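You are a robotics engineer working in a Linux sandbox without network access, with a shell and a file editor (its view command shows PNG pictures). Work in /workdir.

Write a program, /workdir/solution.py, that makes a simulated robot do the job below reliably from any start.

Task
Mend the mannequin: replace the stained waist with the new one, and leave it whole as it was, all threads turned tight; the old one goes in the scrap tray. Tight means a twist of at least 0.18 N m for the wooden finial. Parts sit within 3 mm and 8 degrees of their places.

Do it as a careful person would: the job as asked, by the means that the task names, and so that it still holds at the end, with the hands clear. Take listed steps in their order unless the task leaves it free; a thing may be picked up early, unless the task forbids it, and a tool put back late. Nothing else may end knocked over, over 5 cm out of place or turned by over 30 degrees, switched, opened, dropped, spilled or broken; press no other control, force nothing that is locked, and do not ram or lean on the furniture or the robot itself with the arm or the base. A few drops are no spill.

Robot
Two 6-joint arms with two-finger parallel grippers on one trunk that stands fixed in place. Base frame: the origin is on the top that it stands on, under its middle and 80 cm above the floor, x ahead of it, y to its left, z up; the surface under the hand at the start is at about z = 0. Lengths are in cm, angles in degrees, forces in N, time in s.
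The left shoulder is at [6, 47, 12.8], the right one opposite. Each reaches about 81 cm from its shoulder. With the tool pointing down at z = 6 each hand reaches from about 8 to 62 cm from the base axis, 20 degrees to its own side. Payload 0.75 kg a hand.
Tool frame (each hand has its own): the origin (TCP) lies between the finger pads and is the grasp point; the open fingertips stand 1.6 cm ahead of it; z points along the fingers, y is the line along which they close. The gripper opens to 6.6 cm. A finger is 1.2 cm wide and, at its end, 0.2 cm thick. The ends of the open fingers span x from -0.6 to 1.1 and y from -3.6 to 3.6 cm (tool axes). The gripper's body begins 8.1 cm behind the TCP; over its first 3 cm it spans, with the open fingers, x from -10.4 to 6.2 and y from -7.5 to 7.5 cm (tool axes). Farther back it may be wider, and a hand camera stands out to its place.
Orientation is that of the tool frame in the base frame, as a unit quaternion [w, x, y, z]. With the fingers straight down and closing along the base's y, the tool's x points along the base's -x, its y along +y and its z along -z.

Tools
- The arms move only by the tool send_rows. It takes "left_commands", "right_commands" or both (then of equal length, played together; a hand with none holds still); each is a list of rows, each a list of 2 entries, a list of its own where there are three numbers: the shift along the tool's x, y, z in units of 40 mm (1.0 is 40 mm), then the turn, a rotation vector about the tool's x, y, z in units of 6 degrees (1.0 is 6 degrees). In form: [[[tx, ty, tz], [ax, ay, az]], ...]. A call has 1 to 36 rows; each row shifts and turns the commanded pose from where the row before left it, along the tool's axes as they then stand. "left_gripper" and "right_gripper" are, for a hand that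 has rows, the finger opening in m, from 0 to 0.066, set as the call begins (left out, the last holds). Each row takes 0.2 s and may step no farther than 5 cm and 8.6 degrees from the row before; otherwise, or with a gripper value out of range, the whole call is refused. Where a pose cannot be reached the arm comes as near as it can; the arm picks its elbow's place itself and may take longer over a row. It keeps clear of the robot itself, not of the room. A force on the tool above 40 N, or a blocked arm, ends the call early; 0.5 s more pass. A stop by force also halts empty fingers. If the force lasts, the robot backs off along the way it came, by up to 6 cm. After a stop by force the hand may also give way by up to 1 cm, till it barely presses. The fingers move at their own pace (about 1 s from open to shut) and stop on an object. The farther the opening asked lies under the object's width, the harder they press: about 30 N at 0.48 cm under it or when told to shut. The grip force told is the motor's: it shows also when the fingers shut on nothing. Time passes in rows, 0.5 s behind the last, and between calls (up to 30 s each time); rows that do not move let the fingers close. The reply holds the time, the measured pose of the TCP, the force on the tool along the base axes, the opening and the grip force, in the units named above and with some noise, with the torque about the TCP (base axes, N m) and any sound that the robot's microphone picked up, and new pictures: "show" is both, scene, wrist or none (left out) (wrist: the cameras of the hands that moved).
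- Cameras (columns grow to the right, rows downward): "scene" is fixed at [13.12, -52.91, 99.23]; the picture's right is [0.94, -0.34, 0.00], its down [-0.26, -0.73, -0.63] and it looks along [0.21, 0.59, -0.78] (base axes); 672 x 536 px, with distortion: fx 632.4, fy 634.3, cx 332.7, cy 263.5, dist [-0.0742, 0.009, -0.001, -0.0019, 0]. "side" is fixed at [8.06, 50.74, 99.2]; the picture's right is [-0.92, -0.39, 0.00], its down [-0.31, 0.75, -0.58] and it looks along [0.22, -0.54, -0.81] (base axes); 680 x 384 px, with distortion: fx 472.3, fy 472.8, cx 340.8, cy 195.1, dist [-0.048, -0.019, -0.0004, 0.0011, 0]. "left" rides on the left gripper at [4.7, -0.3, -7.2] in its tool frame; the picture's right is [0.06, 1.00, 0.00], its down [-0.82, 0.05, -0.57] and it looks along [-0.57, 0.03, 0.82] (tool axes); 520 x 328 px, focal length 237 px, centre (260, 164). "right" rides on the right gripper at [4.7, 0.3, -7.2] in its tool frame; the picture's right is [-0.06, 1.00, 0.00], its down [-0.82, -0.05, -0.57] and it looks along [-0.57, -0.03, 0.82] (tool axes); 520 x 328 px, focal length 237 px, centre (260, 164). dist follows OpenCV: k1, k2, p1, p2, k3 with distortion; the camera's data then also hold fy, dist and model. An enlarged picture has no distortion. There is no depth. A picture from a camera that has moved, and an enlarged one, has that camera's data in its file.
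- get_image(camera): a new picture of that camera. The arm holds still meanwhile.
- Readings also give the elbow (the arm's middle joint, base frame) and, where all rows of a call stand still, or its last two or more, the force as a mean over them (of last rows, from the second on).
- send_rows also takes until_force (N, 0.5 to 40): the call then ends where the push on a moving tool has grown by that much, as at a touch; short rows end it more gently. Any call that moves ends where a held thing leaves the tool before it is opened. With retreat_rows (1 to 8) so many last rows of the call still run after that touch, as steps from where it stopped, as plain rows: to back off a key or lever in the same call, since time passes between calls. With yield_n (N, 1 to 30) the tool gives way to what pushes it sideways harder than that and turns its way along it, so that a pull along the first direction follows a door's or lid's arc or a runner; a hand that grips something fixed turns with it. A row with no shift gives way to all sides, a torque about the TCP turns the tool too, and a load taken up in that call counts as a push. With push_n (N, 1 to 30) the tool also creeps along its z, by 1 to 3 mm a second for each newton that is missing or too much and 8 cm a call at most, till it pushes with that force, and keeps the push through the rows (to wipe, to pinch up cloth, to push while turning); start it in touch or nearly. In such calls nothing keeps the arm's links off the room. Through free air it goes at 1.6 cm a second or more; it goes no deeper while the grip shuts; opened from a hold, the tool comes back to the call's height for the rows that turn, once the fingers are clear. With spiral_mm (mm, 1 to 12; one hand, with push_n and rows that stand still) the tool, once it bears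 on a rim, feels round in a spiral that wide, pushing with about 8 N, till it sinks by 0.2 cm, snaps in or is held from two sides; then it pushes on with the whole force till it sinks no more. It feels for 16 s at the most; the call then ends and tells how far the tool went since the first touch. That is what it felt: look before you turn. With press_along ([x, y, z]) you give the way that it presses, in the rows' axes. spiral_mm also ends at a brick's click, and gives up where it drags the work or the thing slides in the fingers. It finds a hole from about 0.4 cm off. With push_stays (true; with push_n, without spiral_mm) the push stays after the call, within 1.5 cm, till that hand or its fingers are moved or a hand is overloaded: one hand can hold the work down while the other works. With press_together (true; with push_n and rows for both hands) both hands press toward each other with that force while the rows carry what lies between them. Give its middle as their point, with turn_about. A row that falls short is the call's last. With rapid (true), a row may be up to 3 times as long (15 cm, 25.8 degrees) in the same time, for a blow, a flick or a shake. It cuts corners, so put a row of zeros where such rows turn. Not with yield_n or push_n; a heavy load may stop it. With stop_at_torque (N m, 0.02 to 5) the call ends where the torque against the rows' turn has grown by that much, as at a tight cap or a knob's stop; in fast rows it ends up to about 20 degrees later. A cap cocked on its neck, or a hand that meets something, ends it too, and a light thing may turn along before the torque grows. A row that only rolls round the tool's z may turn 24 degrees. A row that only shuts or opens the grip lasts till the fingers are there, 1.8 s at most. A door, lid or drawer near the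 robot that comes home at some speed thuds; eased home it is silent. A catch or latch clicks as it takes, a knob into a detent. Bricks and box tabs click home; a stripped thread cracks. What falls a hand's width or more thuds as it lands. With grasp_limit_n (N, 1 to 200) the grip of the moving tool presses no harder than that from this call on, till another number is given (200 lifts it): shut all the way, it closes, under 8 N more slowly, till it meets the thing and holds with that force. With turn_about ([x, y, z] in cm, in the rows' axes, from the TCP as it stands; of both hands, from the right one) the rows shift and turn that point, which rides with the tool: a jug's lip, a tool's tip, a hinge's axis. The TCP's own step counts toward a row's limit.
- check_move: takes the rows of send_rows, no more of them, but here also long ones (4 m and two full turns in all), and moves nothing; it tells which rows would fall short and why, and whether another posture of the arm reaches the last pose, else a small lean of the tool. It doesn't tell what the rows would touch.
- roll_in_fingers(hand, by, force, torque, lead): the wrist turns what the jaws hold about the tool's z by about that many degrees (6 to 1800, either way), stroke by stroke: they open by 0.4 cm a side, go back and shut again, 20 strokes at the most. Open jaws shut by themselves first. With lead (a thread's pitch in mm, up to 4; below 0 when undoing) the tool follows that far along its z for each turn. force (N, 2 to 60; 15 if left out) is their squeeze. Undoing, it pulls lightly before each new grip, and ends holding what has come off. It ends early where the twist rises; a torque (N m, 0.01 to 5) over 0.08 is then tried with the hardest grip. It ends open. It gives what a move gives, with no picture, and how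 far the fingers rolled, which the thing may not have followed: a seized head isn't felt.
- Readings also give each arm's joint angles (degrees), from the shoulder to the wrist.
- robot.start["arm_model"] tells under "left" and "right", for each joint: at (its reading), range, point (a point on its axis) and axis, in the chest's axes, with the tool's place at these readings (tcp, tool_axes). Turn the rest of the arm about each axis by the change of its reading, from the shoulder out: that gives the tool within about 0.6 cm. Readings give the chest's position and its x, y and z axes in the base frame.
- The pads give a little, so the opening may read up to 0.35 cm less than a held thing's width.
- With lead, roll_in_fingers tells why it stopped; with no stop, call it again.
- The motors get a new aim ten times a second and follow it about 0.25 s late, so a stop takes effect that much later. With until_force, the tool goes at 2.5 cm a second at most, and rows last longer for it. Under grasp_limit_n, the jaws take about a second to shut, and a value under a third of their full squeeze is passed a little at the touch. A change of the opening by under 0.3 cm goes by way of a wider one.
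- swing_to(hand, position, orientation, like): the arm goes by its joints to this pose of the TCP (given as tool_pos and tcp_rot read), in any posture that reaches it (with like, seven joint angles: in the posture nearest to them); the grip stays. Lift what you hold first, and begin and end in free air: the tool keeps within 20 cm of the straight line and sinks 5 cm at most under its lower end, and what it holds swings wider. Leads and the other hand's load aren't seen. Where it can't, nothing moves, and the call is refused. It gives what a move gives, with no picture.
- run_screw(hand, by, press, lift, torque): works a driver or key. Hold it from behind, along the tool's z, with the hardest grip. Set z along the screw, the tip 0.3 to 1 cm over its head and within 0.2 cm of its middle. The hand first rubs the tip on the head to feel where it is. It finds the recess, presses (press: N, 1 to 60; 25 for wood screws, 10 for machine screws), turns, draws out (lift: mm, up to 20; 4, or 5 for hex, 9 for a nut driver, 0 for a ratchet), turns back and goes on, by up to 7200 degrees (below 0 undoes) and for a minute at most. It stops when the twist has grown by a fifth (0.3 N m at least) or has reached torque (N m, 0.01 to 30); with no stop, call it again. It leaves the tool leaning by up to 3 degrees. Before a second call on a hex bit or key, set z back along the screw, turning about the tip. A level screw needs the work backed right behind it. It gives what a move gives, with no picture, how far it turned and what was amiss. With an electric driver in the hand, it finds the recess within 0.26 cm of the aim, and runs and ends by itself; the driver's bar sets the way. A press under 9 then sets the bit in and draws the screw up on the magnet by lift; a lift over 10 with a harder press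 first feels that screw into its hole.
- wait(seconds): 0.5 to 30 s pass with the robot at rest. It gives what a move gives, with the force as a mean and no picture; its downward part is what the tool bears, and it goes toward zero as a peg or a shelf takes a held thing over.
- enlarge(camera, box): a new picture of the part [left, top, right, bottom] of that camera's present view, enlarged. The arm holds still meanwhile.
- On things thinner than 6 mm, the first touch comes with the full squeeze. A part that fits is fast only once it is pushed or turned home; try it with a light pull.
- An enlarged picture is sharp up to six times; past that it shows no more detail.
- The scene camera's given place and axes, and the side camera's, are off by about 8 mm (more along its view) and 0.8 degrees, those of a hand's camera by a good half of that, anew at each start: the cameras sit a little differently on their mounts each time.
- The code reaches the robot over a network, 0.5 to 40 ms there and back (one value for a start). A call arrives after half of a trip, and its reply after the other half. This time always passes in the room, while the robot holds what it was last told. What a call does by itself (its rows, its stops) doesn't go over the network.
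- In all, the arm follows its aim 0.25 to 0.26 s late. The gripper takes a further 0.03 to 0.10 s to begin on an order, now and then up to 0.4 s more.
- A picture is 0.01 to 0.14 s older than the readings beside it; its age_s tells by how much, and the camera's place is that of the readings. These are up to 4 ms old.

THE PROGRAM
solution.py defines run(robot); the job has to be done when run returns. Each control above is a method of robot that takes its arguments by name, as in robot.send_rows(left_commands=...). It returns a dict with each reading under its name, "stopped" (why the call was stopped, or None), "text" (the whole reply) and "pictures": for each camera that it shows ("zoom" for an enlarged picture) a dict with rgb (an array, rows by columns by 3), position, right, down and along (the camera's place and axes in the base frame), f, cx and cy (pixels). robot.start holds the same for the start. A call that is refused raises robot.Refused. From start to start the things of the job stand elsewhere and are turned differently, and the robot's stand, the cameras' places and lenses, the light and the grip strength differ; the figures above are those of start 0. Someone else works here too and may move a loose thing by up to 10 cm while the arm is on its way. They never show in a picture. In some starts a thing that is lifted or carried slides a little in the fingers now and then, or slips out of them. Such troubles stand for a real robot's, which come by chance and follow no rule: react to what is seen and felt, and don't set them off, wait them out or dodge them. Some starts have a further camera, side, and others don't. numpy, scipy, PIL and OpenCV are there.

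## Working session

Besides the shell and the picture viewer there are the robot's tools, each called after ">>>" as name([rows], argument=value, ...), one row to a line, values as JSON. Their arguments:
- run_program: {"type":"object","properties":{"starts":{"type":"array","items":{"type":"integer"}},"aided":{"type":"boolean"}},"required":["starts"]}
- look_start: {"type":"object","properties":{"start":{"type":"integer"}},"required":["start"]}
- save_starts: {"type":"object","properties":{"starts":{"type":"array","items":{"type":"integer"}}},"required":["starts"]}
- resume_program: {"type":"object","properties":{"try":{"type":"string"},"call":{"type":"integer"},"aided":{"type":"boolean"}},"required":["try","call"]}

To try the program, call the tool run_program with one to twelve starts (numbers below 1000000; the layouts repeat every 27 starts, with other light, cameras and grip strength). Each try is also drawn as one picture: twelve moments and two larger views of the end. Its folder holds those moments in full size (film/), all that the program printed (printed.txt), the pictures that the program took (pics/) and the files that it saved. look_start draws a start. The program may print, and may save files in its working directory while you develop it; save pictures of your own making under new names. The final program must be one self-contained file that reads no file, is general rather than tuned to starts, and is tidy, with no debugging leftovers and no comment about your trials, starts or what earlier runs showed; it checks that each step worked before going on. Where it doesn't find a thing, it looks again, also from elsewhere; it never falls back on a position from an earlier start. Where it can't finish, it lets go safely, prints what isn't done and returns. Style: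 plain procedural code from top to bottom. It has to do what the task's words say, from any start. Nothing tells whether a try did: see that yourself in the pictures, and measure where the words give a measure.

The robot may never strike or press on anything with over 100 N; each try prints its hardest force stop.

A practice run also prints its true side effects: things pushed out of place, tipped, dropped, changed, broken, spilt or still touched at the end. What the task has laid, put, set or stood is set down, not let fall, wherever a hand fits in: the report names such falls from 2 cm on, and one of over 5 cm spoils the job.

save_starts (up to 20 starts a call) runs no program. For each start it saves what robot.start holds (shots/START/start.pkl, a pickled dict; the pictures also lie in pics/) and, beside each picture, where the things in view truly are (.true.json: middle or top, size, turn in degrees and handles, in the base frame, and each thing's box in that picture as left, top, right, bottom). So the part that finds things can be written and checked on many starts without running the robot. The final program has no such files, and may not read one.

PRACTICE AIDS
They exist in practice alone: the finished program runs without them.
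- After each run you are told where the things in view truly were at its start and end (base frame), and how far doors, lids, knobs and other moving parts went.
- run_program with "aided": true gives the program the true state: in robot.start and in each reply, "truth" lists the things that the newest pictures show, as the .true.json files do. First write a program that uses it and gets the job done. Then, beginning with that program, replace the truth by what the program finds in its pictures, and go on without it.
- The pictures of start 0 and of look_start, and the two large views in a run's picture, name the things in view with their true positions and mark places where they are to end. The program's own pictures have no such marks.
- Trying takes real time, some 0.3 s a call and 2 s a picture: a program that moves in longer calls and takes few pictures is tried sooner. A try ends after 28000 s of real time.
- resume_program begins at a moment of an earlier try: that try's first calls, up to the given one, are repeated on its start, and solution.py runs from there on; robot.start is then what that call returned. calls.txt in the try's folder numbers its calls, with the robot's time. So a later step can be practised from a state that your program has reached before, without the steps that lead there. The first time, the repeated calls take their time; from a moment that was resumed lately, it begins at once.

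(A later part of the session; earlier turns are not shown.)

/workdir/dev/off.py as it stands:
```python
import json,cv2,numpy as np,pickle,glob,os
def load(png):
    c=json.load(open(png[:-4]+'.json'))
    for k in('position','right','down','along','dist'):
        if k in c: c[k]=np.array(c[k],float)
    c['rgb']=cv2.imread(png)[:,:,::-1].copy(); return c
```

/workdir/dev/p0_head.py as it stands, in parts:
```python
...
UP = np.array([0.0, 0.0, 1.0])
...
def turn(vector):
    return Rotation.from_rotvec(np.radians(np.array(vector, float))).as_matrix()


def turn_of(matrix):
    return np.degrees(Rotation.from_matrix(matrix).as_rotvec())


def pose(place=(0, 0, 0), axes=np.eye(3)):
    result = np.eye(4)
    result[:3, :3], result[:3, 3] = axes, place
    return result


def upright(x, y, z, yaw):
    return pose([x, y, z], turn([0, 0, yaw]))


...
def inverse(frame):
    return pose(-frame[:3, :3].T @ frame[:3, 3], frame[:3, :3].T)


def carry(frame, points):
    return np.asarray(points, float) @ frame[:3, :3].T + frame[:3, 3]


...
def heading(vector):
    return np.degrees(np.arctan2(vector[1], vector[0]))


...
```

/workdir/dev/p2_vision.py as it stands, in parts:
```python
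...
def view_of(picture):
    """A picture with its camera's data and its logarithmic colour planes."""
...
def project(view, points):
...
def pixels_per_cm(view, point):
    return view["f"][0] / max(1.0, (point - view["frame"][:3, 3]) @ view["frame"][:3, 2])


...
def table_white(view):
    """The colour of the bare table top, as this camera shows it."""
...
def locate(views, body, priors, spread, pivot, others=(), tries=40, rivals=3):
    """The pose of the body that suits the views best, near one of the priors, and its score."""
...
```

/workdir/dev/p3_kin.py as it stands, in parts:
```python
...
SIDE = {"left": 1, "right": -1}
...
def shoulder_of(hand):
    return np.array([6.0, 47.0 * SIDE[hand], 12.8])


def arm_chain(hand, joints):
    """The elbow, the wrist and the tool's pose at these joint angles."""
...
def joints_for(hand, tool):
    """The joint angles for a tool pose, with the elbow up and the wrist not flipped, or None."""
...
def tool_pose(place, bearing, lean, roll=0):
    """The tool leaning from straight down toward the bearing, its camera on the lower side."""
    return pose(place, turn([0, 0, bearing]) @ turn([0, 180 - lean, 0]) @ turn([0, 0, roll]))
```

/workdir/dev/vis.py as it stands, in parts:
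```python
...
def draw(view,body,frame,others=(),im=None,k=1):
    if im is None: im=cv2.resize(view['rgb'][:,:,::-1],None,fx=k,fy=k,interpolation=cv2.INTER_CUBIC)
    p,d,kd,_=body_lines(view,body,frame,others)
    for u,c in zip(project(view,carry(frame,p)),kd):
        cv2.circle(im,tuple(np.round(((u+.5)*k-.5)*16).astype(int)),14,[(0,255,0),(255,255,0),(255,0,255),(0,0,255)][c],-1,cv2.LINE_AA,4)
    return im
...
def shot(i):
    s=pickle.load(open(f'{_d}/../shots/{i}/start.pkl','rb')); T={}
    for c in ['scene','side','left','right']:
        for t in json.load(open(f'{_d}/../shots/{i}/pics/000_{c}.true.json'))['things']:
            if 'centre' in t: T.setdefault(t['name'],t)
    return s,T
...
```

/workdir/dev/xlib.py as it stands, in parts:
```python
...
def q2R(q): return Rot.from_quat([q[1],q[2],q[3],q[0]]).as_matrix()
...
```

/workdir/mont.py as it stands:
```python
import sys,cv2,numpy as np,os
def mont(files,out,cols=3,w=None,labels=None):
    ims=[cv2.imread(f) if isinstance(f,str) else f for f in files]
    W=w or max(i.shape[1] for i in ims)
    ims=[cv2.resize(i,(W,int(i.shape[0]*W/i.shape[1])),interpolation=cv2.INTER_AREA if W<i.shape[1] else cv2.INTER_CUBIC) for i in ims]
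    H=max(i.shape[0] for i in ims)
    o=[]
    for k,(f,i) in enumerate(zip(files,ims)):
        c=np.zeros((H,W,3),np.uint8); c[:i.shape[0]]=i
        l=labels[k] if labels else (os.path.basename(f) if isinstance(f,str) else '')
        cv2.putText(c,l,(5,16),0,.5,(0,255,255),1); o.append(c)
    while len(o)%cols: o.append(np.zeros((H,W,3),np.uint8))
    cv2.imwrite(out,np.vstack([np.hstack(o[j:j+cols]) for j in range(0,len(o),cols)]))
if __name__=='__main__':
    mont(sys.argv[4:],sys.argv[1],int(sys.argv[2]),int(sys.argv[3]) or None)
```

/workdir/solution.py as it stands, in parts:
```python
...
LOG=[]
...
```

```bash
cd /workdir; cat runs/007_start1/printed.txt | cut -c1-420 | tail -12; cat > dev/p1_shapes.py <<'E'
# ---------------------------------------------------------------- the things' shapes

EDGE, CREASE, SEAM, TAPE = range(4)
SEAMS = [(-90, TAPE)] + [(angle, SEAM) for angle in (0, 180, -127.5, -52.5, 52.5, 127.5)]
FINGERTIP = 1.6
COLOURS = {
    "cloth": [(-1.6, 1), (0.14, 0.37), (0.03, 0.17)],
    "stained": [(-2.0, 1), (0.24, 0.65), (0.05, 0.26)],
    "wood": [(-2.2, 0.3), (0.4, 1.1), (0.26, 0.66)],
    "red": [(-2.0, 0.3), (0.55, 2), (0.66, 2)],
    "black": [(-4, -0.85), (-0.2, 0.3), (-0.15, 0.2)],
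}


def rectangle(half_x, half_y, z, normal):
    corners = [(half_x, half_y, z), (-half_x, half_y, z), (-half_x, -half_y, z), (half_x, -half_y, z)]
    return [(corners[i], corners[i - 1], normal, normal) for i in range(4)]


def section(rings, colour="cloth"):
    """A section from its rings: height, half length, half depth, offset toward the back."""
    rings = np.array(rings, float)
    bore = rectangle(0.75, 0.55, 0, -UP) + rectangle(0.75, 0.55, rings[-1, 0], UP)
    return {"rings": rings, "seams": SEAMS, "edges": bore, "colour": colour}


def turned(profile, colour):
    return {"rings": np.array([(z, radius, radius, 0) for z, radius in profile], float), "colour": colour}


def fingers(opening):
    """The outline of the fingertips in the tool's frame."""
    edges = []
    for side in (1, -1):
        corners = np.array([(1.18, 1.22, -0.6), (0.76, 0.03, 1.74), (-0.22, -0.01, 1.64), (-1.49, 0.35, -1.8)])
        corners[:, 1] = side * (corners[:, 1] + opening / 2)
        edges += [(corners[i], corners[i + 1], UP, -UP) for i in range(3)]
    return {"edges": edges}


WAIST = [(0, 3.81, 2.71, 0), (1.47, 3.31, 2.38, 0), (2.51, 3.25, 2.32, 0), (4, 3.57, 2.46, 0)]
SHAPES = {
    "base": turned([(0, 7.18), (0.82, 7.17), (1.8, 2)], "black"),
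    "hip": section([(0, 4.63, 3.11, 0), (2.17, 4.87, 3.37, 0), (4.19, 4.56, 3.1, 0), (6, 3.81, 2.71, 0)]),
    "stained": section(WAIST, "stained"),
    "waist": section(WAIST),
    "bust": section([(0, 3.57, 2.46, 0), (2.42, 4.22, 2.79, -0.2), (3.52, 4.37, 2.82, -0.26), (5, 4.55, 2.47, 0)]),
    "shoulder": section([(0, 4.55, 2.47, 0), (1.6, 5.27, 2.04, 0), (2.8, 1.81, 1.6, 0)]),
    "neck": section([(0, 1.81, 1.6, 0), (0.92, 1.49, 1.48, 0), (2.2, 1.45, 1.45, 0)]),
    "finial": turned([(0, 1.46), (1.42, 1.44), (1.78, 1.3), (2.08, 0.56), (2.51, 0.52), (2.78, 0.75),
                      (3.17, 0.61), (3.4, 0.12)], "wood"),
}
FOOT = {"base": 0, "hip": 4.8, "stained": 10.8, "waist": 10.8, "bust": 14.8, "shoulder": 19.8, "neck": 22.6,
        "finial": 24.8}


E
cat > dev/t3.py <<'E'
from vis import *
import time
def nominal(hand):
    s=1 if hand=='left' else -1
    axes=np.array([[0.06*s,-0.8169,-0.5737],[0.9982,0.049*s,0.0344*s],[0,-0.5747,0.8184]])
    return pose([4.7,-0.3*s,-7.2],Rotation.from_matrix(axes).as_matrix())
ims=[]
for i in range(0,29):
    s,T=shot(i); o=[]
    for h in('left','right'):
        v=view_of(s['pictures'][h]); v['frame']=nominal(h); t=time.time()
        body=[(fingers(6.6),np.eye(4))]
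        F,sc=locate([v],body,[np.eye(4)],[.35,.35,.35,.3,.3,.3],v['frame'][:3,3],tries=25)
        M=inverse(F)@v['frame']
        o.append('%s %.2f %s %.1fs'%(h,sc,M[:3,3]-v['frame'][:3,3],time.time()-t))
        if i in(0,4): ims.append(draw(v,body,F))
    print(i,*o)
mont(ims,'/workdir/v/a.png',2)
E
cd dev; python3 t3.py
```

```text
   TRUE manne [20.9, -5.8, 13.0] y-63.0 t0 | hip [20.9, -5.8, 7.8] y-63.0 t0 | stain [20.9, -5.8, 12.8] y-63.0 t0 | waist [39.3, -7.9, 2.0] y-3.0 t0 | bust [20.7, -5.9, 17.3] y-63.0 t0 | shoul [20.9, -5.8, 21.2] y-63.0 t0 | neck [20.9, -5.8, 23.7] y-63.0 t0 | woode [20.9, -5.8, 26.5] y-63.0 t0
above t 3.6 p [21.03 -5.74 32.29] dp [ 0.13  0.06 -0.21] dR [-1.11 -0.22 -0.07] F [-3.6, -9.7, -7.2] T [-0.05, 0.07, -0.02] g 6.6 0.0 q [70.3, 25.2, 0.0, 35.1, -0.7, 120.6, -0.1] 
   >> ["right joints allow a turn about the tool's z of: [170.0, -170.0]"]
down t 5.4 p [21.13 -5.45 25.9 ] dp [ 0.23  0.35 -1.  ] dR [-1.75 -0.11  0.19] F [4.4, 12.2, 4.9] T [-0.21, -0.02, -0.01] g 6.6 0.0 q [70.3, 19.4, 0.0, 57.7, -0.7, 104.7, -0.2] 
   >> ["right joints allow a turn about the tool's z of: [170.0, -170.0]"]
   TRUE manne [20.9, -5.8, 13.0] y-63.0 t0 | hip [20.9, -5.8, 7.8] y-63.0 t0 | stain [20.9, -5.8, 12.8] y-63.0 t0 | waist [39.3, -7.9, 2.0] y-3.0 t0 | bust [20.7, -5.9, 17.3] y-63.0 t0 | shoul [20.9, -5.8, 21.2] y-63.0 t0 | neck [20.9, -5.8, 23.7] y-63.0 t0 | woode [20.9, -5.8, 26.5] y-63.0 t0
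roll t 75.1 p [22.29 -5.56 30.52] dp [1.39 0.24 3.62] dR [ -0.35   1.49 126.56] F [-2.1, -4.8, -5.7] T [0.17, -0.13, -0.05] g 6.6 0.0 q [68.6, 24.5, 0.0, 40.0, -0.3, 116.7, -128.2] the force on the tool changed by as much as was asked; the commanded pose is now the measured one
   >> ['stopped: the force on the tool changed by as much as was asked; the commanded pose is now the measured one', 'fingers rolled: -165.0', 'strokes: 5']
   TRUE manne [21.9, -5.9, 13.0] y-53.0 t0 | hip [21.9, -5.9, 7.8] y-53.0 t0 | stain [21.9, -5.9, 12.8] y-53.0 t0 | waist [39.3, -7.9, 2.0] y-3.0 t0 | bust [21.8, -6.0, 17.3] y-53.0 t0 | shoul [21.9, -5.8, 21.2] y-53.0 t0 | neck [22.0, -5.8, 23.7] y-53.0 t0 | woode [21.9, -5.9, 26.5] y-47.0 t0
roll t 80.2 p [22.2  -5.51 30.52] dp [1.3  0.29 3.62] dR [ -0.15   1.45 126.67] F [-0.7, -3.3, -2.9] T [0.01, -0.08, -0.02] g 0.0 15.5 q [68.7, 24.5, 0.0, 40.2, 0.0, 116.5, -128.2] the jaws are shut, and hold nothing
   >> ['fingers rolled: 0.0', 'strokes: 0', 'stopped: the jaws are shut, and hold nothing']
   TRUE manne [21.9, -5.9, 13.0] y-53.0 t0 | hip [21.9, -5.9, 7.8] y-53.0 t0 | stain [21.9, -5.9, 12.8] y-53.0 t0 | waist [39.3, -7.9, 2.0] y-3.0 t0 | bust [21.8, -6.0, 17.3] y-53.0 t0 | shoul [21.9, -5.8, 21.2] y-53.0 t0 | neck [22.0, -5.8, 23.7] y-53.0 t0 | woode [21.9, -5.9, 26.5] y-47.0 t0
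0 left 0.76 [-0.27  0.2   0.31] 0.2s right 0.97 [ 0.42  0.12 -0.41] 0.2s
1 left 0.78 [-0.15 -0.53 -0.05] 0.1s right 0.98 [-0.33  0.08  0.49] 0.1s
2 left 0.76 [-0.14  0.18  0.53] 0.1s right 0.97 [ 0.19  0.28 -0.4 ] 0.1s
3 left 0.80 [-0.23  0.26 -0.03] 0.1s right 0.95 [-0.37  0.06  0.76] 0.1s
4 left 0.98 [-0.35  0.58  0.06] 0.2s right 0.93 [-0.44 -0.41  0.58] 0.2s
5 left 0.38 [ 0.02  0.09 -0.05] 0.1s right 0.97 [-0.12  0.38 -0.56] 0.1s
6 left 0.25 [-0.71  0.31 -0.16] 0.2s right 0.95 [ 0.25 -0.22  0.19] 0.2s
7 left 0.85 [ 0.61 -0.06  0.07] 0.1s right 0.95 [-0.04 -0.14  0.04] 0.1s
8 left 0.86 [-0.62  0.23  0.18] 0.1s right 0.93 [ 0.25  0.09 -0.8 ] 0.1s
9 left 0.80 [ 0.12 -0.13  0.08] 0.1s right 0.96 [-0.27  0.17  0.36] 0.2s
10 left 0.89 [ 0.08 -0.02 -0.78] 0.1s right 0.88 [ 0.36 -0.16 -0.74] 0.1s
11 left 0.72 [ 0.21  0.03 -0.29] 0.1s right 0.96 [-0.52  0.02  0.28] 0.1s
12 left 0.71 [ 0.37 -0.09  0.15] 0.1s right 0.87 [ 0.24  0.2  -0.2 ] 0.1s
13 left 0.82 [ 0.17 -0.    0.42] 0.2s right 0.96 [ 0.34  0.41 -0.58] 0.2s
14 left 0.81 [ 0.01 -0.45  0.36] 0.2s right 0.97 [ 0.34 -0.17  0.43] 0.2s
15 left 0.81 [0.25 0.2  0.15] 0.2s right 0.96 [0.34 0.43 0.03] 0.1s
16 left 0.82 [0.41 0.37 0.1 ] 0.1s right 0.96 [0.11 0.25 0.08] 0.1s
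17 left 0.49 [ 0.45 -0.29 -0.03] 0.1s right 0.95 [-0.43 -0.16  0.44] 0.2s
18 left 0.80 [0.02 0.29 0.46] 0.2s right 0.96 [-0.12  0.05  0.93] 0.2s
19 left 0.75 [-0.02 -0.45  0.62] 0.1s right 0.96 [-0.13 -0.08 -0.24] 0.1s
20 left 0.76 [-0.13 -0.08  0.33] 0.1s right 0.95 [-0.1   0.16 -0.28] 0.1s
21 left 0.78 [-0.04 -0.04  0.42] 0.1s right 0.95 [-0.63  0.13  0.07] 0.1s
22 left 0.82 [ 0.05  0.1  -0.18] 0.1s right 0.97 [ 0.19  0.5  -0.15] 0.1s
23 left 0.83 [ 0.36 -0.31 -0.17] 0.2s right 0.93 [-0.04  0.46 -0.23] 0.2s
24 left 0.73 [ 0.44 -0.47 -0.7 ] 0.1s right 0.94 [-1.13  0.09  0.88] 0.1s
25 left 0.92 [-0.07 -0.07  0.47] 0.1s right 0.93 [-0.51 -0.06  0.31] 0.2s
26 left 0.93 [-0.5  -0.27 -0.31] 0.2s right 0.98 [ 0.23 -0.01 -0.  ] 0.2s
27 left 0.79 [ 0.09  0.   -0.3 ] 0.2s right 0.89 [ 0.41 -0.42 -0.44] 0.2s
28 left 0.71 [-0.5  -0.39  0.33] 0.1s right 0.98 [ 0.32 -0.03 -0.1 ] 0.1s
```

```bash
cd /workdir; cat > dev/p4_motion.py <<'E'

# ---------------------------------------------------------------- moving the arms

ARMS = {}


def note(reply):
    for hand, arm in ARMS.items():
        if hand + "_tool_pos" in reply:
            w, x, y, z = reply[hand + "_tcp_rot"]
            arm["read"] = pose(reply[hand + "_tool_pos"], Rotation.from_quat([x, y, z, w]).as_matrix())
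            arm["opening"] = reply[hand + "_grip_width"]
            arm["force"] = np.array(reply[hand + "_contact_force"])
            arm["torque"] = np.array(reply[hand + "_ft_torque"])
    return reply


def set_up_arms(robot):
    for hand, side in SIDE.items():
        axes = [[0.06 * side, -0.8169, -0.5737], [0.9982, 0.049 * side, 0.0344 * side], [0, -0.5747, 0.8184]]
        ARMS[hand] = {"mount": pose([4.7, -0.3 * side, -7.2], Rotation.from_matrix(axes).as_matrix()),
                      "white": table_white(view_of(robot.start["pictures"][hand])),
                      "lag": np.array([[-0.3, -1.0, -0.8, -0.45, -0.4, -0.5], [0.3, 0.5, 0.6, 0.45, 0.4, 0.5]]),
                      "shift": np.zeros(3), "twist": np.eye(3), "held": None}
    note(robot.start)
    for arm in ARMS.values():
        arm["aim"] = arm["read"]


def tool_of(hand):
    """Where the tool truly is: its reading with the error that its camera last measured."""
    arm = ARMS[hand]
    return pose(arm["read"][:3, 3] + arm["shift"], arm["read"][:3, :3] @ arm["twist"])


def reading_for(hand, tool):
    return pose(tool[:3, 3] - ARMS[hand]["shift"], tool[:3, :3] @ ARMS[hand]["twist"].T)


def gap(one, other):
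    """The distance and the angle between two poses."""
    return np.linalg.norm(one[:3, 3] - other[:3, 3]), np.linalg.norm(turn_of(one[:3, :3].T @ other[:3, :3]))


def between(start, end, step, angle=6):
    """Evenly spaced poses on the straight way from one pose to another, the first left out."""
    count = int(np.ceil(max(1, *np.divide(gap(start, end), [step, angle]))))
    spin = turn_of(start[:3, :3].T @ end[:3, :3])
    return [pose(start[:3, 3] + share * (end[:3, 3] - start[:3, 3]), start[:3, :3] @ turn(share * spin))
            for share in np.arange(1, count + 1) / count]


def send(robot, hand, aims, **options):
    """Sends the hand's command through these poses; gives the reason if it was stopped."""
    arm, rows, last = ARMS[hand], [], ARMS[hand]["aim"]
    for aim in aims:
        for following in between(last, aim, 4.9, 8.5):
            step = inverse(last) @ following
            rows.append([(step[:3, 3] / 4).tolist(), (turn_of(step[:3, :3]) / 6).tolist()])
            last = following
    for first in range(0, len(rows), 36):
        reply = note(robot.send_rows(**{hand + "_commands": rows[first:first + 36]}, **options))
        if reply["stopped"] or "out of reach" in reply["text"]:
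            arm["aim"] = arm["read"]
            return reply["stopped"] or "out of reach"
    arm["aim"] = last
    return None


def follow(robot, hand, path, learn=True, **options):
    """Plays a path of joint angles, each joint's command leading by as much as friction holds it back."""
    arm, each = ARMS[hand], np.arange(6)
    before = joints_for(hand, arm["read"])
    lead, way, aims = joints_for(hand, arm["aim"]) - before, np.zeros(6), []
    for joints in path:
        moves = np.abs(joints - before) > [0.04, 0.04, 0.04, 0.15, 0.12, 0.2]
        way = np.where(moves, np.sign(joints - before), way)
        lead = np.where(moves, arm["lag"][(way > 0).astype(int), each], lead)
        before = np.where(moves, joints, before)
        aims.append(arm_chain(hand, before + lead)[2])
    stopped = send(robot, hand, aims + aims[-1:], **options)
    if learn and not stopped:
        lag = np.clip(before + lead - joints_for(hand, arm["read"]), -2.5, 2.5)
        arm["lag"][(way > 0).astype(int)[way != 0], each[way != 0]] = lag[way != 0]
    return stopped


def glide(robot, hand, goal, step=1.5, learn=True, **options):
    """Moves the tool in a straight line."""
    path = [joints_for(hand, reading_for(hand, tool)) for tool in between(tool_of(hand), goal, step)]
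    if any(joints is None for joints in path):
        return "out of reach"
    return follow(robot, hand, path, learn, **options)


def settle(robot, hand, goal, step=1.5, within=0.07):
    """Moves the tool in a straight line and corrects it till it is there."""
    for _ in range(5):
        distance, angle = gap(tool_of(hand), goal)
        if distance < within and angle < 7 * within:
            break
        stopped = glide(robot, hand, goal, step)
        if stopped:
            return stopped
    return None


def set_grip(robot, hand, opening, force=200):
    arm = ARMS[hand]
    stopped = send(robot, hand, [arm["aim"]], **{hand + "_gripper": opening / 100}, grasp_limit_n=force)
    return stopped


def hand_view(robot, hand):
    view = view_of(note(robot.get_image(camera=hand))["pictures"][hand])
    view["frame"], view["white"] = tool_of(hand) @ ARMS[hand]["mount"], ARMS[hand]["white"]
    return view


def calibrate(robot, hand):
    """Finds how the hand's camera sits on its mount, from where it shows the fingers."""
    view = hand_view(robot, hand)
    view["frame"] = ARMS[hand]["mount"]
    frame, score = locate([view], [(fingers(ARMS[hand]["opening"]), np.eye(4))], [np.eye(4)],
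                          [0.35, 0.35, 0.35, 0.3, 0.3, 0.3], view["frame"][:3, 3], tries=25)
    if score > 0.75:
        ARMS[hand]["mount"] = inverse(frame) @ view["frame"]
    return score


def in_hand(hand):
    """The fingers and what they hold, as solids that may hide other things."""
    arm, tool = ARMS[hand], tool_of(hand)
    solids = [({"opening": arm["opening"]}, tool)]
    return solids + ([(SHAPES[arm["held"][0]], tool @ arm["held"][1])] if arm["held"] else [])


def align(hand, view, body, frame, spread):
    """Corrects the hand's error from where its camera shows a body whose pose is known."""
    arm, tool = ARMS[hand], tool_of(hand)
    seen, score = locate([view], body, [frame], np.repeat(spread, 3), carry(inverse(frame), tool[:3, 3]), in_hand(hand))
    tool = frame @ inverse(seen) @ tool
    arm["shift"], arm["twist"] = tool[:3, 3] - arm["read"][:3, 3], arm["read"][:3, :3].T @ tool[:3, :3]
    view["frame"] = tool @ arm["mount"]
    return score

E
cat > dev/x.py <<'E'

import pickle,time
np.set_printoptions(precision=2, suppress=True, linewidth=200)
TRUTH={}; LOG=[]; CALLS=[0]
NAMES={'mannequin stand':'stand','hip section':'hip','stained waist':'stained','waist':'waist','bust section':'bust','shoulder section':'shoulder','neck section':'neck','wooden finial':'finial','scrap tray':'tray','spare part board':'board'}
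_note=note
def note(r):
    _note(r); CALLS[0]+=1
    if 't' in r: TRUTH['t']=r['t']
    t=r.get('truth')
    if isinstance(t,dict): t=t['things']
    for e in t or []:
        if 'centre' in e and e['name'] in NAMES: TRUTH[NAMES[e['name']]]=e
    if r.get('stopped') or 'out of reach' in r.get('text',''): print('   STOPPED',r.get('stopped'),[l for l in r['text'].split('\n') if 'sound' in l or 'reach' in l or 'hear' in l])
    else:
        for l in r.get('text','').split('\n'):
            if any(w in l for w in('sound','thud','click','crack','heard')): print('   >>',l)
    return r
def tell(*names): print('   TRUE',' | '.join('%s %s y%s t%s'%(n,TRUTH[n]['centre'],TRUTH[n]['yaw'],TRUTH[n]['tilt']) for n in names if n in TRUTH))
def st(hand,tag,goal=None):
    a=ARMS[hand]; T=tool_of(hand)
    print('%s t%.0f'%(tag,TRUTH['t']),*(('err',T[:3,3]-goal[:3,3],'%.1f'%gap(T,goal)[1]) if goal is not None else ('at',T[:3,3])),'F',a['force'],'T',a['torque'],'g',a['opening'])
def he(hand,tag,score): print('  ',tag,'score %.2f'%score,'shift',ARMS[hand]['shift'],'twist',turn_of(ARMS[hand]['twist']))
def stack(names): return [(SHAPES[n],pose([0,0,FOOT[n]])) for n in names]
def true_stand(): t=TRUTH['stand']; return upright(t['centre'][0],t['centre'][1],0,t['yaw'])
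def keep(view,tag,**kw): LOG.append(dict(tag=tag,view={k:v for k,v in view.items() if k!='planes'},**kw))
def save(): pickle.dump({'log':LOG,'arms':ARMS},open('log.pkl','wb'))
def travel(robot,hand,goal):
    a=joints_for(hand,ARMS[hand]['read']); b=joints_for(hand,reading_for(hand,goal))
    n=int(max(2,np.abs(b-a).max()/5)); return follow(robot,hand,[a+(b-a)*(k+1)/n for k in range(n)])
def zoom(robot,cam,P,rad):
    v=view_of(robot.start['pictures'][cam]); u=project(v,P); s=rad*pixels_per_cm(v,np.array(P,float)); W,H=v['size']
    z=view_of(note(robot.enlarge(camera=cam,box=[int(x) for x in (max(0,u[0]-s),max(0,u[1]-s),min(W,u[0]+s),min(H,u[1]+s))]))['pictures']['zoom']); z['white']=table_white(v); return z
E
cat > dev/e4.py <<'E'
def run(robot):
    set_up_arms(robot); h='right'; M=true_stand(); arm=ARMS[h]
    travel(robot,h,tool_pose([24,-38,32],25,0)); print('cal',calibrate(robot,h),arm['mount'][:3,3])
    names=["base","hip","stained","bust","shoulder","neck","finial"]
    rad=heading(M[:3,3]-shoulder_of(h))
    def at(z,roll=0): return pose(M[:3,3]+[0,0,z],tool_pose([0,0,0],rad,0,roll)[:3,:3])@pose([-.27,0,0])
    travel(robot,h,at(32)); st(h,'above',at(32))
    for z,sp in ((31.5,(1,3)),(30.5,(.3,1)),(26.85,(.2,.7))):
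        v=hand_view(robot,h); he(h,'look',align(h,v,stack(names),M,sp)); keep(v,'top',M=M)
        for k in range(4):
            glide(robot,h,at(z),1); st(h,' glide',at(z))
            if gap(tool_of(h),at(z))[0]<.06: break
    v=hand_view(robot,h); he(h,'look',align(h,v,stack(names),M,(.2,.7))); keep(v,'top',M=M); settle(robot,h,at(26.85)); st(h,'at',at(26.85)); print(arm['lag'])
    def roll(by,rise=0,**kw):
        n=int(np.ceil(abs(by)/20)); r=note(robot.send_rows(**{h+'_commands':[[[0,0,-rise/4/n],[0,0,by/n/6]]]*n},**kw))
        arm['aim']=arm['read'] if r['stopped'] else arm['aim']@pose([0,0,-rise],turn([0,0,by]))
    set_grip(robot,h,4.2); roll(60); z0=TRUTH['finial']['centre'][2]
    for k in range(9):
        set_grip(robot,h,0,15); st(h,'grip')
        for j in range(1 if k>1 else 3):
            roll(-120 if k>1 else -40); st(h,' roll')
        v=hand_view(robot,h); keep(v,'stroke',M=M); tell('stand','neck','finial')
        set_grip(robot,h,4.2); roll(120)
    zoom(robot,'scene',M[:3,3]+[0,0,25],4); tell('stand','neck','finial')
    save()
E
cat > build.sh <<'E'
#!/bin/sh
cd /workdir/dev; cat p0_head.py p1_shapes.py p2_vision.py p3_kin.py p4_motion.py x.py "$@" > ../solution.py
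E
chmod +x build.sh; ./build.sh e4.py; python3 -c "import solution"; grep -n "text" -m1 runs/008_start0/calls.txt; head -5 runs/008_start0/calls.txt | cut -c1-300
```

```text
1 4.0 s send_rows
2 5.5 s send_rows
3 5.5 s enlarge
4 5.5 s enlarge
5 7.3 s send_rows
```

>>> run_program(starts=[1], aided=true)

```text
start 1: the program ran to its end; ended at 94 s after 75 calls; force stops 0; side effects: df finial is still touched; picture: runs/009_start1/film.png
truly, at the start (base frame, cm): mannequin stand middle [20.9, -5.8, 13.0], turned -63.0 degrees; hip section middle [20.9, -5.8, 7.8], turned -63.0 degrees; waist middle [39.3, -7.9, 2.0], turned -3.0 degrees; bust section middle [20.7, -5.9, 17.3], turned -63.0 degrees; shoulder section middle [20.9, -5.8, 21.2], turned -63.0 degrees; neck section middle [20.9, -5.8, 23.7], turned -63.0 degrees; wooden finial middle [20.9, -5.8, 26.5], turned -63.0 degrees; stained waist middle [20.9, -5.8, 12.8], turned -63.0 degrees; scrap tray top [36.0, 18.0, 0.4], turned -90.0 degrees; yellow tailor chalk middle [37.6, -56.2, 0.4], turned -70.0 degrees; green tape measure middle [25.6, -61.0, 0.2], its own corners [[21.7, -54.7, 0.0], [27.1, -51.8, 0.0], [25.3, -52.3, 0.0], [19.9, -55.3, 0.0]], 97% lying open; curved ruler middle [47.7, 42.6, 0.1], turned -97.0 degrees; pattern weight middle [38.0, -68.0, 2.0], turned -90.0 degrees; spare part board middle [36.0, -25.0, 0.7], turned -90.0 degrees; scrap tray middle [36.0, 18.0, 1.5], turned -90.0 degrees; pattern weight middle [40.0, -76.5, 2.0], turned -90.0 degrees
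truly, at the end (base frame, cm): mannequin stand middle [21.1, -5.6, 13.0], turned -57.0 degrees; hip section middle [21.1, -5.6, 7.8], turned -57.0 degrees; waist middle [39.3, -7.9, 2.0], turned -3.0 degrees; bust section middle [20.9, -5.7, 17.3], turned -57.0 degrees; shoulder section middle [21.1, -5.6, 21.2], turned -57.0 degrees; neck section middle [21.1, -5.6, 23.7], turned -57.0 degrees; wooden finial middle [21.1, -5.6, 26.6], turned -119.0 degrees; stained waist middle [21.1, -5.6, 12.8], turned -57.0 degrees; scrap tray top [36.0, 18.0, 0.4], turned -90.0 degrees; curved ruler middle [47.7, 42.6, 0.1], turned -97.0 degrees; spare part board middle [36.0, -25.0, 0.7], turned -90.0 degrees; scrap tray middle [36.0, 18.0, 1.5], turned -90.0 degrees
t2
grip t36 at [21.03 -5.41 26.86] F [ 2.7 -0.9  8.4] T [-0.45  0.06  0.03] g 2.82
 roll t38 at [20.75 -5.32 26.86] F [-0.2 -8.9  0.4] T [ 0.05  0.07 -0.03] g 2.7
 roll t39 at [20.7  -5.28 26.83] F [ 1.8 -0.1  7.5] T [-0.15  0.1  -0.05] g 2.7
 roll t40 at [20.66 -5.32 26.83] F [3.4 1.5 9.7] T [-0.26  0.18 -0.02] g 2.7
   TRUE stand [20.8, -5.5, 13.1] y-60.0 t1 | neck [20.8, -5.4, 23.8] y-60.0 t1 | finial [20.8, -5.3, 26.6] y43.0 t1
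grip t45 at [20.81 -5.35 26.9 ] F [ -3.6 -16.3   0.3] T [ 0.16 -0.03 -0.02] g 2.73
 roll t47 at [20.71 -5.25 26.85] F [-0.8 -8.5  0.5] T [ 0.12 -0.12 -0.03] g 2.7
   TRUE stand [20.8, -5.5, 13.2] y-59.0 t1 | neck [20.9, -5.3, 23.8] y-59.0 t1 | finial [20.9, -5.2, 26.7] y114.0 t1
grip t52 at [20.82 -5.43 26.86] F [ -0.6 -12.7  -1.1] T [ 0.27 -0.09  0.  ] g 2.7
 roll t54 at [20.7  -5.38 26.87] F [ 0.3 -7.5  1.3] T [-0.11  0.06 -0.05] g 2.7
   TRUE stand [20.8, -5.5, 13.1] y-59.0 t1 | neck [20.9, -5.3, 23.8] y-59.0 t1 | finial [20.8, -5.3, 26.7] y151.0 t1
grip t59 at [20.75 -5.32 26.87] F [-1.1 -9.5  0.5] T [ 0.13 -0.13 -0.05] g 2.82
 roll t61 at [20.88 -5.47 26.93] F [ 1.3 -4.4  1.8] T [-0.21  0.21  0.  ] g 2.7
   TRUE stand [20.9, -5.3, 13.2] y-59.0 t2 | neck [20.8, -5.0, 23.9] y-59.0 t2 | finial [20.8, -5.0, 26.7] y-176.0 t2
grip t67 at [20.62 -5.28 26.89] F [ -2.2 -12.7  -0.3] T [ 0.17 -0.14  0.01] g 2.7
 roll t68 at [20.85 -5.35 26.88] F [-0.1 -7.   1.6] T [ 0.05 -0.01 -0.08] g 2.7
   TRUE stand [20.9, -5.4, 13.2] y-58.0 t1 | neck [20.9, -5.1, 23.9] y-58.0 t1 | finial [20.9, -5.0, 26.7] y-138.0 t1
grip t74 at [20.74 -5.33 26.86] F [ 0.2 -6.5  1.1] T [ 0.1  -0.13 -0.03] g 2.7
 roll t76 at [20.88 -5.44 26.91] F [ 0.  -9.9  0.2] T [0.11 0.07 0.01] g 2.7
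   TRUE stand [21.0, -5.4, 13.2] y-58.0 t1 | neck [20.9, -5.2, 23.8] y-58.0 t1 | finial [20.9, -5.1, 26.7] y-102.0 t1
grip t82 at [20.59 -5.32 26.95] F [ -2.6 -13.1  -0.2] T [ 0.17 -0.13 -0.02] g 2.7
 roll t83 at [20.9  -5.42 26.89] F [ 2.9 -5.2  1.3] T [-0.11  0.11  0.02] g 2.7
   TRUE stand [20.9, -5.3, 13.2] y-58.0 t1 | neck [20.9, -5.0, 23.9] y-58.0 t1 | finial [20.9, -5.0, 26.8] y-66.0 t1
grip t88 at [20.49 -5.21 26.91] F [-2.  -9.5  0.5] T [ 0.15 -0.15 -0.01] g 2.7
 roll t90 at [20.95 -5.41 26.96] F [ 1.1 -6.5  1.6] T [-0.21  0.18 -0.02] g 2.7
   TRUE stand [21.0, -5.2, 13.3] y-57.0 t2 | neck [20.9, -4.8, 23.9] y-57.0 t2 | finial [20.9, -4.8, 26.8] y-35.0 t2
   TRUE stand [21.1, -5.6, 13.0] y-57.0 t0 | neck [21.1, -5.6, 23.7] y-57.0 t0 | finial [21.1, -5.6, 26.6] y-119.0 t0
```

```bash
cd /workdir; head -42 runs/009_start1/printed.txt | cut -c1-200; ls runs/009_start1/pics | tr '\n' ' '; P=runs/009_start1/pics; python3 mont.py v/a.png 3 520 $(ls $P/*_right.png | sed -n '2p;3p;5p;6p;8p;14p')
```

```text
cal 0.9600817395540323 [ 4.37  0.38 -6.71]
above t5 err [-0.23  0.36 -0.12] 1.0 F [ -4.  -10.6  -7.8] T [ 0.16 -0.06  0.01] g 6.6
   look score 0.52 shift [-0.63  0.16  0.2 ] twist [-1.73 -1.43 -1.06]
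 glide t7 err [0.26 0.11 0.37] 1.3 F [0.5 1.7 2.7] T [0.05 0.11 0.05] g 6.6
 glide t8 err [ 0.16  0.21 -0.89] 1.1 F [ 3.7 10.6  7.1] T [-0.21 -0.03 -0.05] g 6.6
 glide t9 err [ 0.08  0.03 -0.38] 0.3 F [ 5.2 13.4  7.4] T [-0.16  0.02 -0.02] g 6.6
 glide t10 err [-0.02 -0.11  0.19] 0.1 F [ -4.1 -11.3  -8.3] T [ 0.22 -0.03  0.04] g 6.6
   look score 0.51 shift [-0.61  0.15  0.17] twist [-1.74 -1.35 -1.17]
 glide t12 err [ 0.05 -0.03 -0.32] 0.6 F [ 5.2 13.6  8.6] T [-0.17  0.14  0.01] g 6.6
 glide t13 err [ 0.09  0.04 -0.14] 0.2 F [ 1.1  4.3 -0.6] T [-0.02 -0.07 -0.04] g 6.6
 glide t14 err [0.05 0.01 0.27] 0.5 F [ -3.9 -11.1  -7.7] T [ 0.2  -0.04  0.03] g 6.6
 glide t14 err [-0.12  0.13 -0.37] 0.4 F [-0.4 -2.3 -1.4] T [ 0.14 -0.13  0.01] g 6.6
   look score 0.51 shift [-0.61  0.17  0.13] twist [-1.81 -1.44 -1.04]
 glide t16 err [0.09 0.04 0.18] 0.6 F [ 4.9 12.7  6.4] T [-0.21 -0.01 -0.06] g 6.6
 glide t17 err [ 0.06 -0.02  0.07] 0.3 F [-2.9 -5.2 -3.6] T [ 0.19 -0.14 -0.04] g 6.6
 glide t18 err [ 0.07 -0.07  0.06] 0.3 F [-1.2 -3.8 -1. ] T [ 0.13 -0.08 -0.01] g 6.6
 glide t19 err [ 0.06 -0.07  0.05] 0.3 F [1.6 2.8 3.7] T [-0.19 -0.02  0.01] g 6.6
   look score 0.51 shift [-0.65  0.14  0.06] twist [-1.87 -1.49 -0.8 ]
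at t24 err [-0.    0.04 -0.03] 0.2 F [ 0.2 -0.7  2.3] T [ 0.15 -0.05 -0.01] g 6.6
[[-0.38 -1.4  -0.6   0.75  0.   -0.29]
 [-0.14 -0.11 -0.19  0.88  0.22  0.08]]
grip t27 at [21.47 -5.81 26.53] F [-0.1 -2.7  1.3] T [-0.13 -0.07 -0.04] g 2.82
 roll t29 at [21.42 -5.32 26.65] F [ 0.   0.4 -4. ] T [ 0.23  0.01 -0.14] g 2.7
 roll t30 at [20.62 -4.97 26.76] F [1.5 8.7 4.1] T [-0.13 -0.07 -0.05] g 1.74
   STOPPED stopped in row 2 (right hand): the held thing left the tool; the commanded pose is now the measured one []
 roll t31 at [19.38 -4.45 26.71] F [-3.4 -2.  -6.7] T [-0.08 -0.02  0.01] g 0.0
   TRUE stand [20.7, -6.1, 13.2] y-61.0 t2 | neck [20.7, -6.5, 23.9] y-61.0 t2 | finial [20.7, -6.5, 26.7] y-57.0 t2
grip t36 at [21.03 -5.41 26.86] F [ 2.7 -0.9  8.4] T [-0.45  0.06  0.03] g 2.82
 roll t38 at [20.75 -5.32 26.86] F [-0.2 -8.9  0.4] T [ 0.05  0.07 -0.03] g 2.7
 roll t39 at [20.7  -5.28 26.83] F [ 1.8 -0.1  7.5] T [-0.15  0.1  -0.05] g 2.7
 roll t40 at [20.66 -5.32 26.83] F [3.4 1.5 9.7] T [-0.26  0.18 -0.02] g 2.7
   TRUE stand [20.8, -5.5, 13.1] y-60.0 t1 | neck [20.8, -5.4, 23.8] y-60.0 t1 | finial [20.8, -5.3, 26.6] y43.0 t1
grip t45 at [20.81 -5.35 26.9 ] F [ -3.6 -16.3   0.3] T [ 0.16 -0.03 -0.02] g 2.73
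 roll t47 at [20.71 -5.25 26.85] F [-0.8 -8.5  0.5] T [ 0.12 -0.12 -0.03] g 2.7
   TRUE stand [20.8, -5.5, 13.2] y-59.0 t1 | neck [20.9, -5.3, 23.8] y-59.0 t1 | finial [20.9, -5.2, 26.7] y114.0 t1
grip t52 at [20.82 -5.43 26.86] F [ -0.6 -12.7  -1.1] T [ 0.27 -0.09  0.  ] g 2.7
 roll t54 at [20.7  -5.38 26.87] F [ 0.3 -7.5  1.3] T [-0.11  0.06 -0.05] g 2.7
   TRUE stand [20.8, -5.5, 13.1] y-59.0 t1 | neck [20.9, -5.3, 23.8] y-59.0 t1 | finial [20.8, -5.3, 26.7] y151.0 t1
grip t59 at [20.75 -5.32 26.87] F [-1.1 -9.5  0.5] T [ 0.13 -0.13 -0.05] g 2.82
 roll t61 at [20.88 -5.47 26.93] F [ 1.3 -4.4  1.8] T [-0.21  0.21  0.  ] g 2.7
   TRUE stand [20.9, -5.3, 13.2] y-59.0 t2 | neck [20.8, -5.0, 23.9] y-59.0 t2 | finial [20.8, -5.0, 26.7] y-176.0 t2
grip t67 at [20.62 -5.28 26.89] F [ -2.2 -12.7  -0.3] T [ 0.17 -0.14  0.01] g 2.7
000_left.json 000_left.png 000_right.json 000_right.png 000_scene.json 000_scene.png 000_side.json 000_side.png 002_right.json 002_right.png 005_right.json 005_right.png 010_right.json 010_right.png 016_right.json 016_right.png 022_right.json 022_right.png 035_right.json 035_right.png 044_right.json 044_right.png 050_right.json 050_right.png 056_right.json 056_right.png 063_right.json 063_right.png 069_right.json 069_right.png 075_right.json 075_right.png 082_right.json 082_right.png 088_right.json 088_right.png 092_zoom.json 092_zoom.png 
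```

View /workdir/v/a.png

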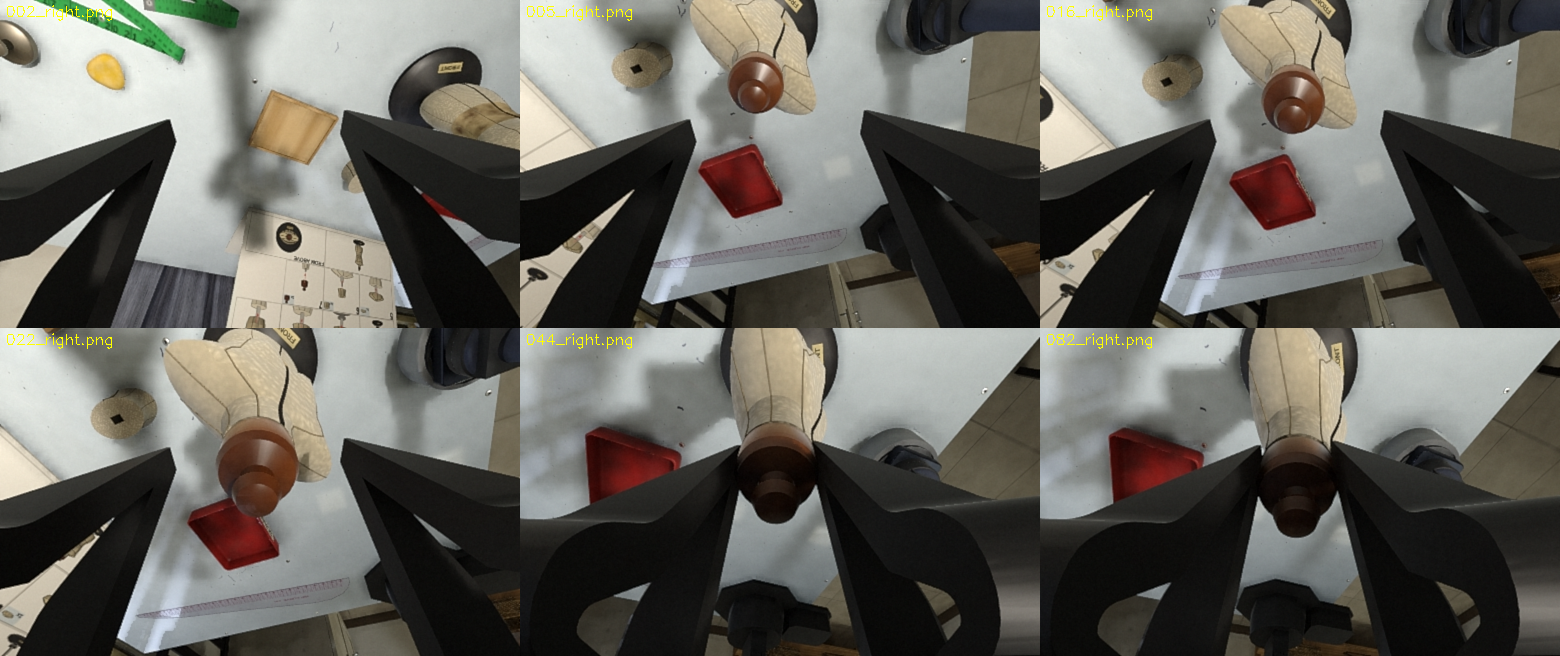

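```bash
cd /workdir; cat > dev/a4.py <<'E'
import sys,pickle
exec(open('dev/p0_head.py').read());exec(open('dev/p3_kin.py').read());exec(open('dev/xlib.py').read())
np.set_printoptions(precision=2, suppress=True, linewidth=200,floatmode='fixed',sign=' ')
def jac(h,q):
    T=arm_chain(h,q)[2]; J=[]
    for e in np.eye(6):
        U=arm_chain(h,q+1e-3*e)[2]; J.append(np.r_[(U[:3,3]-T[:3,3])/100/np.radians(1e-3),turn_of(U[:3,:3]@T[:3,:3].T)/1e-3])
    return np.array(J)
L=pickle.load(open('runs/008_start0/log.pkl','rb'))
for h in('left','right'):
    D=[];TT=[];tags=[]
    for tag,r,pc,cmd in L[1:]:
        if 't' not in r: continue
        C=pose(*cmd[h]); M=pose(r[h+'_tool_pos'],q2R(r[h+'_tcp_rot']))
        qc=joints_for(h,C); qm=joints_for(h,M); tau=jac(h,qm)@np.r_[r[h+'_contact_force'],r[h+'_ft_torque']]
        D.append(qc-qm);TT.append(tau);tags.append(tag)
    D=np.array(D);TT=np.array(TT); s=np.array([t in('small','grip') for t in tags])
    print(h,qm)
    for j in range(6):
        k,c=np.polyfit(TT[s,j],D[s,j],1); print(j,'deg/Nm %.3f centre %.2f resid %.3f  tau range %.2f %.2f'%(k,c,np.std(D[s,j]-k*TT[s,j]-c),TT[s,j].min(),TT[s,j].max()))
    if h=='left':
        for t,d,tt in list(zip(tags,D,TT))[:5]+list(zip(tags,D,TT))[-38:]: print('%-6s'%t,d,tt)
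E
python3 dev/a4.py
```

```text
left [-33.84   1.21  91.09   0.42  88.94  40.87]
0 deg/Nm -0.154 centre 0.09 resid 0.145  tau range -0.43 0.43
1 deg/Nm 0.227 centre -0.46 resid 0.412  tau range -0.62 1.18
2 deg/Nm -0.136 centre 0.01 resid 0.257  tau range -2.61 2.65
3 deg/Nm 0.161 centre -0.38 resid 0.061  tau range -0.25 0.27
4 deg/Nm -0.001 centre -0.19 resid 0.317  tau range -1.66 1.71
5 deg/Nm -2.962 centre 0.31 resid 0.144  tau range -0.05 0.04
go     [-0.17  0.38 -0.34 -0.37 -0.47  0.11] [-0.13  0.59  2.53 -0.05  1.67 -0.02]
grip   [-0.16  0.35 -0.27 -0.37 -0.40  0.13] [-0.33  0.11  1.59 -0.12  1.28  0.03]
grip   [ 0.07  0.18 -0.07 -0.60 -0.53  0.29] [ 0.03  0.49  2.25 -0.05  1.34  0.03]
grip   [ 0.05  0.12  0.04 -0.49 -0.59  0.27] [-0.07  0.16  1.23 -0.04  0.94 -0.04]
grip   [ 0.05  0.14 -0.02 -0.37 -0.44  0.27] [-0.43 -0.15  0.36 -0.17  0.53  0.00]
small  [ 0.39 -0.82  0.57 -0.38 -0.42  0.67] [-0.07 -0.62 -2.03 -0.09 -0.90 -0.03]
small  [ 0.18 -0.85  0.22 -0.39 -0.15  0.39] [ 0.28  0.67 -0.04  0.11 -0.63  0.02]
small  [ 0.17 -0.81 -0.06 -0.40 -0.03  0.39] [-0.23  0.80  0.98 -0.16  0.01  0.01]
small  [ 0.18 -0.86 -0.06 -0.41 -0.21  0.39] [ 0.13  0.63  1.01  0.02  0.10  0.01]
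small  [ 0.16 -0.82 -0.13 -0.41 -0.18  0.37] [-0.07  0.88  1.19 -0.11  0.07  0.02]
small  [ 0.16 -0.81  0.27 -0.41 -0.58  0.37] [ 0.16  0.22 -0.46  0.04 -0.29 -0.02]
small  [ 0.16 -0.80  0.64 -0.41 -0.84  0.36] [ 0.26  0.20 -0.70  0.13 -0.39  0.00]
small  [ 0.15 -0.82  0.72 -0.41 -0.91  0.36] [-0.03 -0.14 -1.65 -0.02 -0.86 -0.01]
small  [ 0.14 -0.73  0.67 -0.39 -0.72  0.35] [ 0.07 -0.44 -1.95  0.00 -0.88 -0.02]
small  [ 0.17 -0.71  0.65 -0.39 -0.71  0.38] [ 0.07 -0.34 -1.80  0.01 -0.84  0.00]
small  [ 0.15 -0.72  0.64 -0.39 -0.70  0.37] [ 0.19 -0.40 -1.86  0.05 -0.84 -0.02]
small  [ 0.16 -0.66  0.53 -0.39 -0.65  0.38] [ 0.07 -0.52 -1.92  0.00 -0.76 -0.02]
small  [ 0.15 -0.66  0.45 -0.39 -0.57  0.37] [ 0.10 -0.35 -1.77  0.02 -0.81 -0.02]
small  [ 0.16 -0.66  0.07 -0.39 -0.19  0.38] [-0.17 -0.16 -1.06 -0.12 -0.58  0.01]
small  [ 0.15 -0.75 -0.21 -0.41 -0.05  0.38] [ 0.17  0.67  0.21  0.04 -0.46 -0.01]
small  [ 0.17 -0.72 -0.19 -0.41 -0.21  0.39] [-0.05  0.67  1.06 -0.08  0.10  0.01]
small  [ 0.15 -0.73 -0.15 -0.41 -0.12  0.37] [ 0.09  0.85  1.62 -0.00  0.37 -0.00]
big1.5 [ 0.17  0.02  0.32 -0.48 -0.43  0.38] [ 0.12 -0.97 -0.93  0.04  0.07 -0.01]
still  [ 0.11 -0.06  0.33 -0.37 -0.47  0.31] [-0.19 -0.66 -0.44 -0.09  0.28  0.02]
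big1.5 [ 0.15 -1.32 -0.30 -0.44  0.04  0.38] [ 0.16  1.24  0.70  0.04 -0.42 -0.02]
still  [ 0.17 -1.26 -0.17 -0.44 -0.04  0.40] [ 0.03  1.25  0.55 -0.05 -0.59  0.02]
big0.6 [ 0.14  0.04  0.61 -0.48 -0.74  0.44] [ 0.12 -0.83 -0.89  0.02  0.05  0.00]
still  [ 0.13  0.05  0.52 -0.48 -0.66  0.44] [-0.07 -1.07 -1.04 -0.09  0.09 -0.01]
big0.6 [ 0.07 -1.30  0.09 -0.44 -0.26  0.36] [ 0.05  1.61  0.86  0.01 -0.55  0.03]
still  [ 0.07 -1.27  0.13 -0.44 -0.33  0.36] [-0.27  1.27  0.65 -0.17 -0.51 -0.00]
big3   [ 0.06 -0.08  0.84 -0.47 -0.85  0.43] [-0.08 -0.72 -0.57 -0.09  0.17 -0.03]
still  [ 0.02 -0.13  0.72 -0.48 -0.68  0.39] [-0.29 -1.22 -0.96 -0.17  0.22  0.00]
big3   [ 0.09 -1.14 -0.36 -0.44  0.04  0.31] [ 0.12  1.24  0.62  0.10 -0.44  0.02]
still  [ 0.05 -1.19  0.05 -0.44 -0.33  0.27] [ 0.40  1.56  1.08  0.21 -0.39  0.03]
big1.5 [ 0.25 -0.14  0.20 -0.39 -0.48  0.52] [-0.09  0.52  2.44 -0.03  1.32 -0.00]
still  [ 0.28 -0.23  0.39 -0.51 -0.57  0.55] [ 0.13  0.42  2.42  0.04  1.33 -0.00]
big1.5 [ 0.09 -1.01  0.24 -0.42 -0.46  0.22] [-0.04  0.31 -2.47 -0.03 -1.70  0.00]
still  [ 0.09 -1.02  0.21 -0.43 -0.54  0.22] [ 0.01  0.11 -2.22 -0.01 -1.40  0.03]
big1.5 [ 0.07  0.07 -0.15 -0.45 -0.39  0.19] [-0.17  0.44  2.48 -0.13  1.35  0.03]
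still  [ 0.08  0.02 -0.05 -0.45 -0.44  0.19] [-0.10  0.41  2.29 -0.10  1.25  0.01]
big1.5 [ 0.17 -1.18  0.46 -0.43 -0.63  0.46] [-0.11  0.03 -2.29 -0.10 -1.42  0.00]
still  [ 0.17 -1.13  0.34 -0.43 -0.57  0.45] [-0.04 -0.22 -2.44 -0.03 -1.35 -0.03]
wait   [ 0.15 -1.00  0.18 -0.42 -0.42  0.44] [ 0.10  0.20 -1.60 -0.02 -1.04 -0.04]
right [ 18.47 -13.93 123.32  59.37  60.17 -93.52]
0 deg/Nm -0.070 centre -0.07 resid 0.157  tau range -1.55 1.21
1 deg/Nm -0.311 centre -0.16 resid 0.303  tau range -1.08 1.64
2 deg/Nm -0.252 centre 0.03 resid 0.172  tau range -2.15 2.48
3 deg/Nm 0.002 centre 0.66 resid 0.153  tau range -0.81 0.58
4 deg/Nm 0.019 centre 0.12 resid 0.196  tau range -1.35 1.35
5 deg/Nm -0.381 centre -0.25 resid 0.230  tau range -0.09 0.06
```

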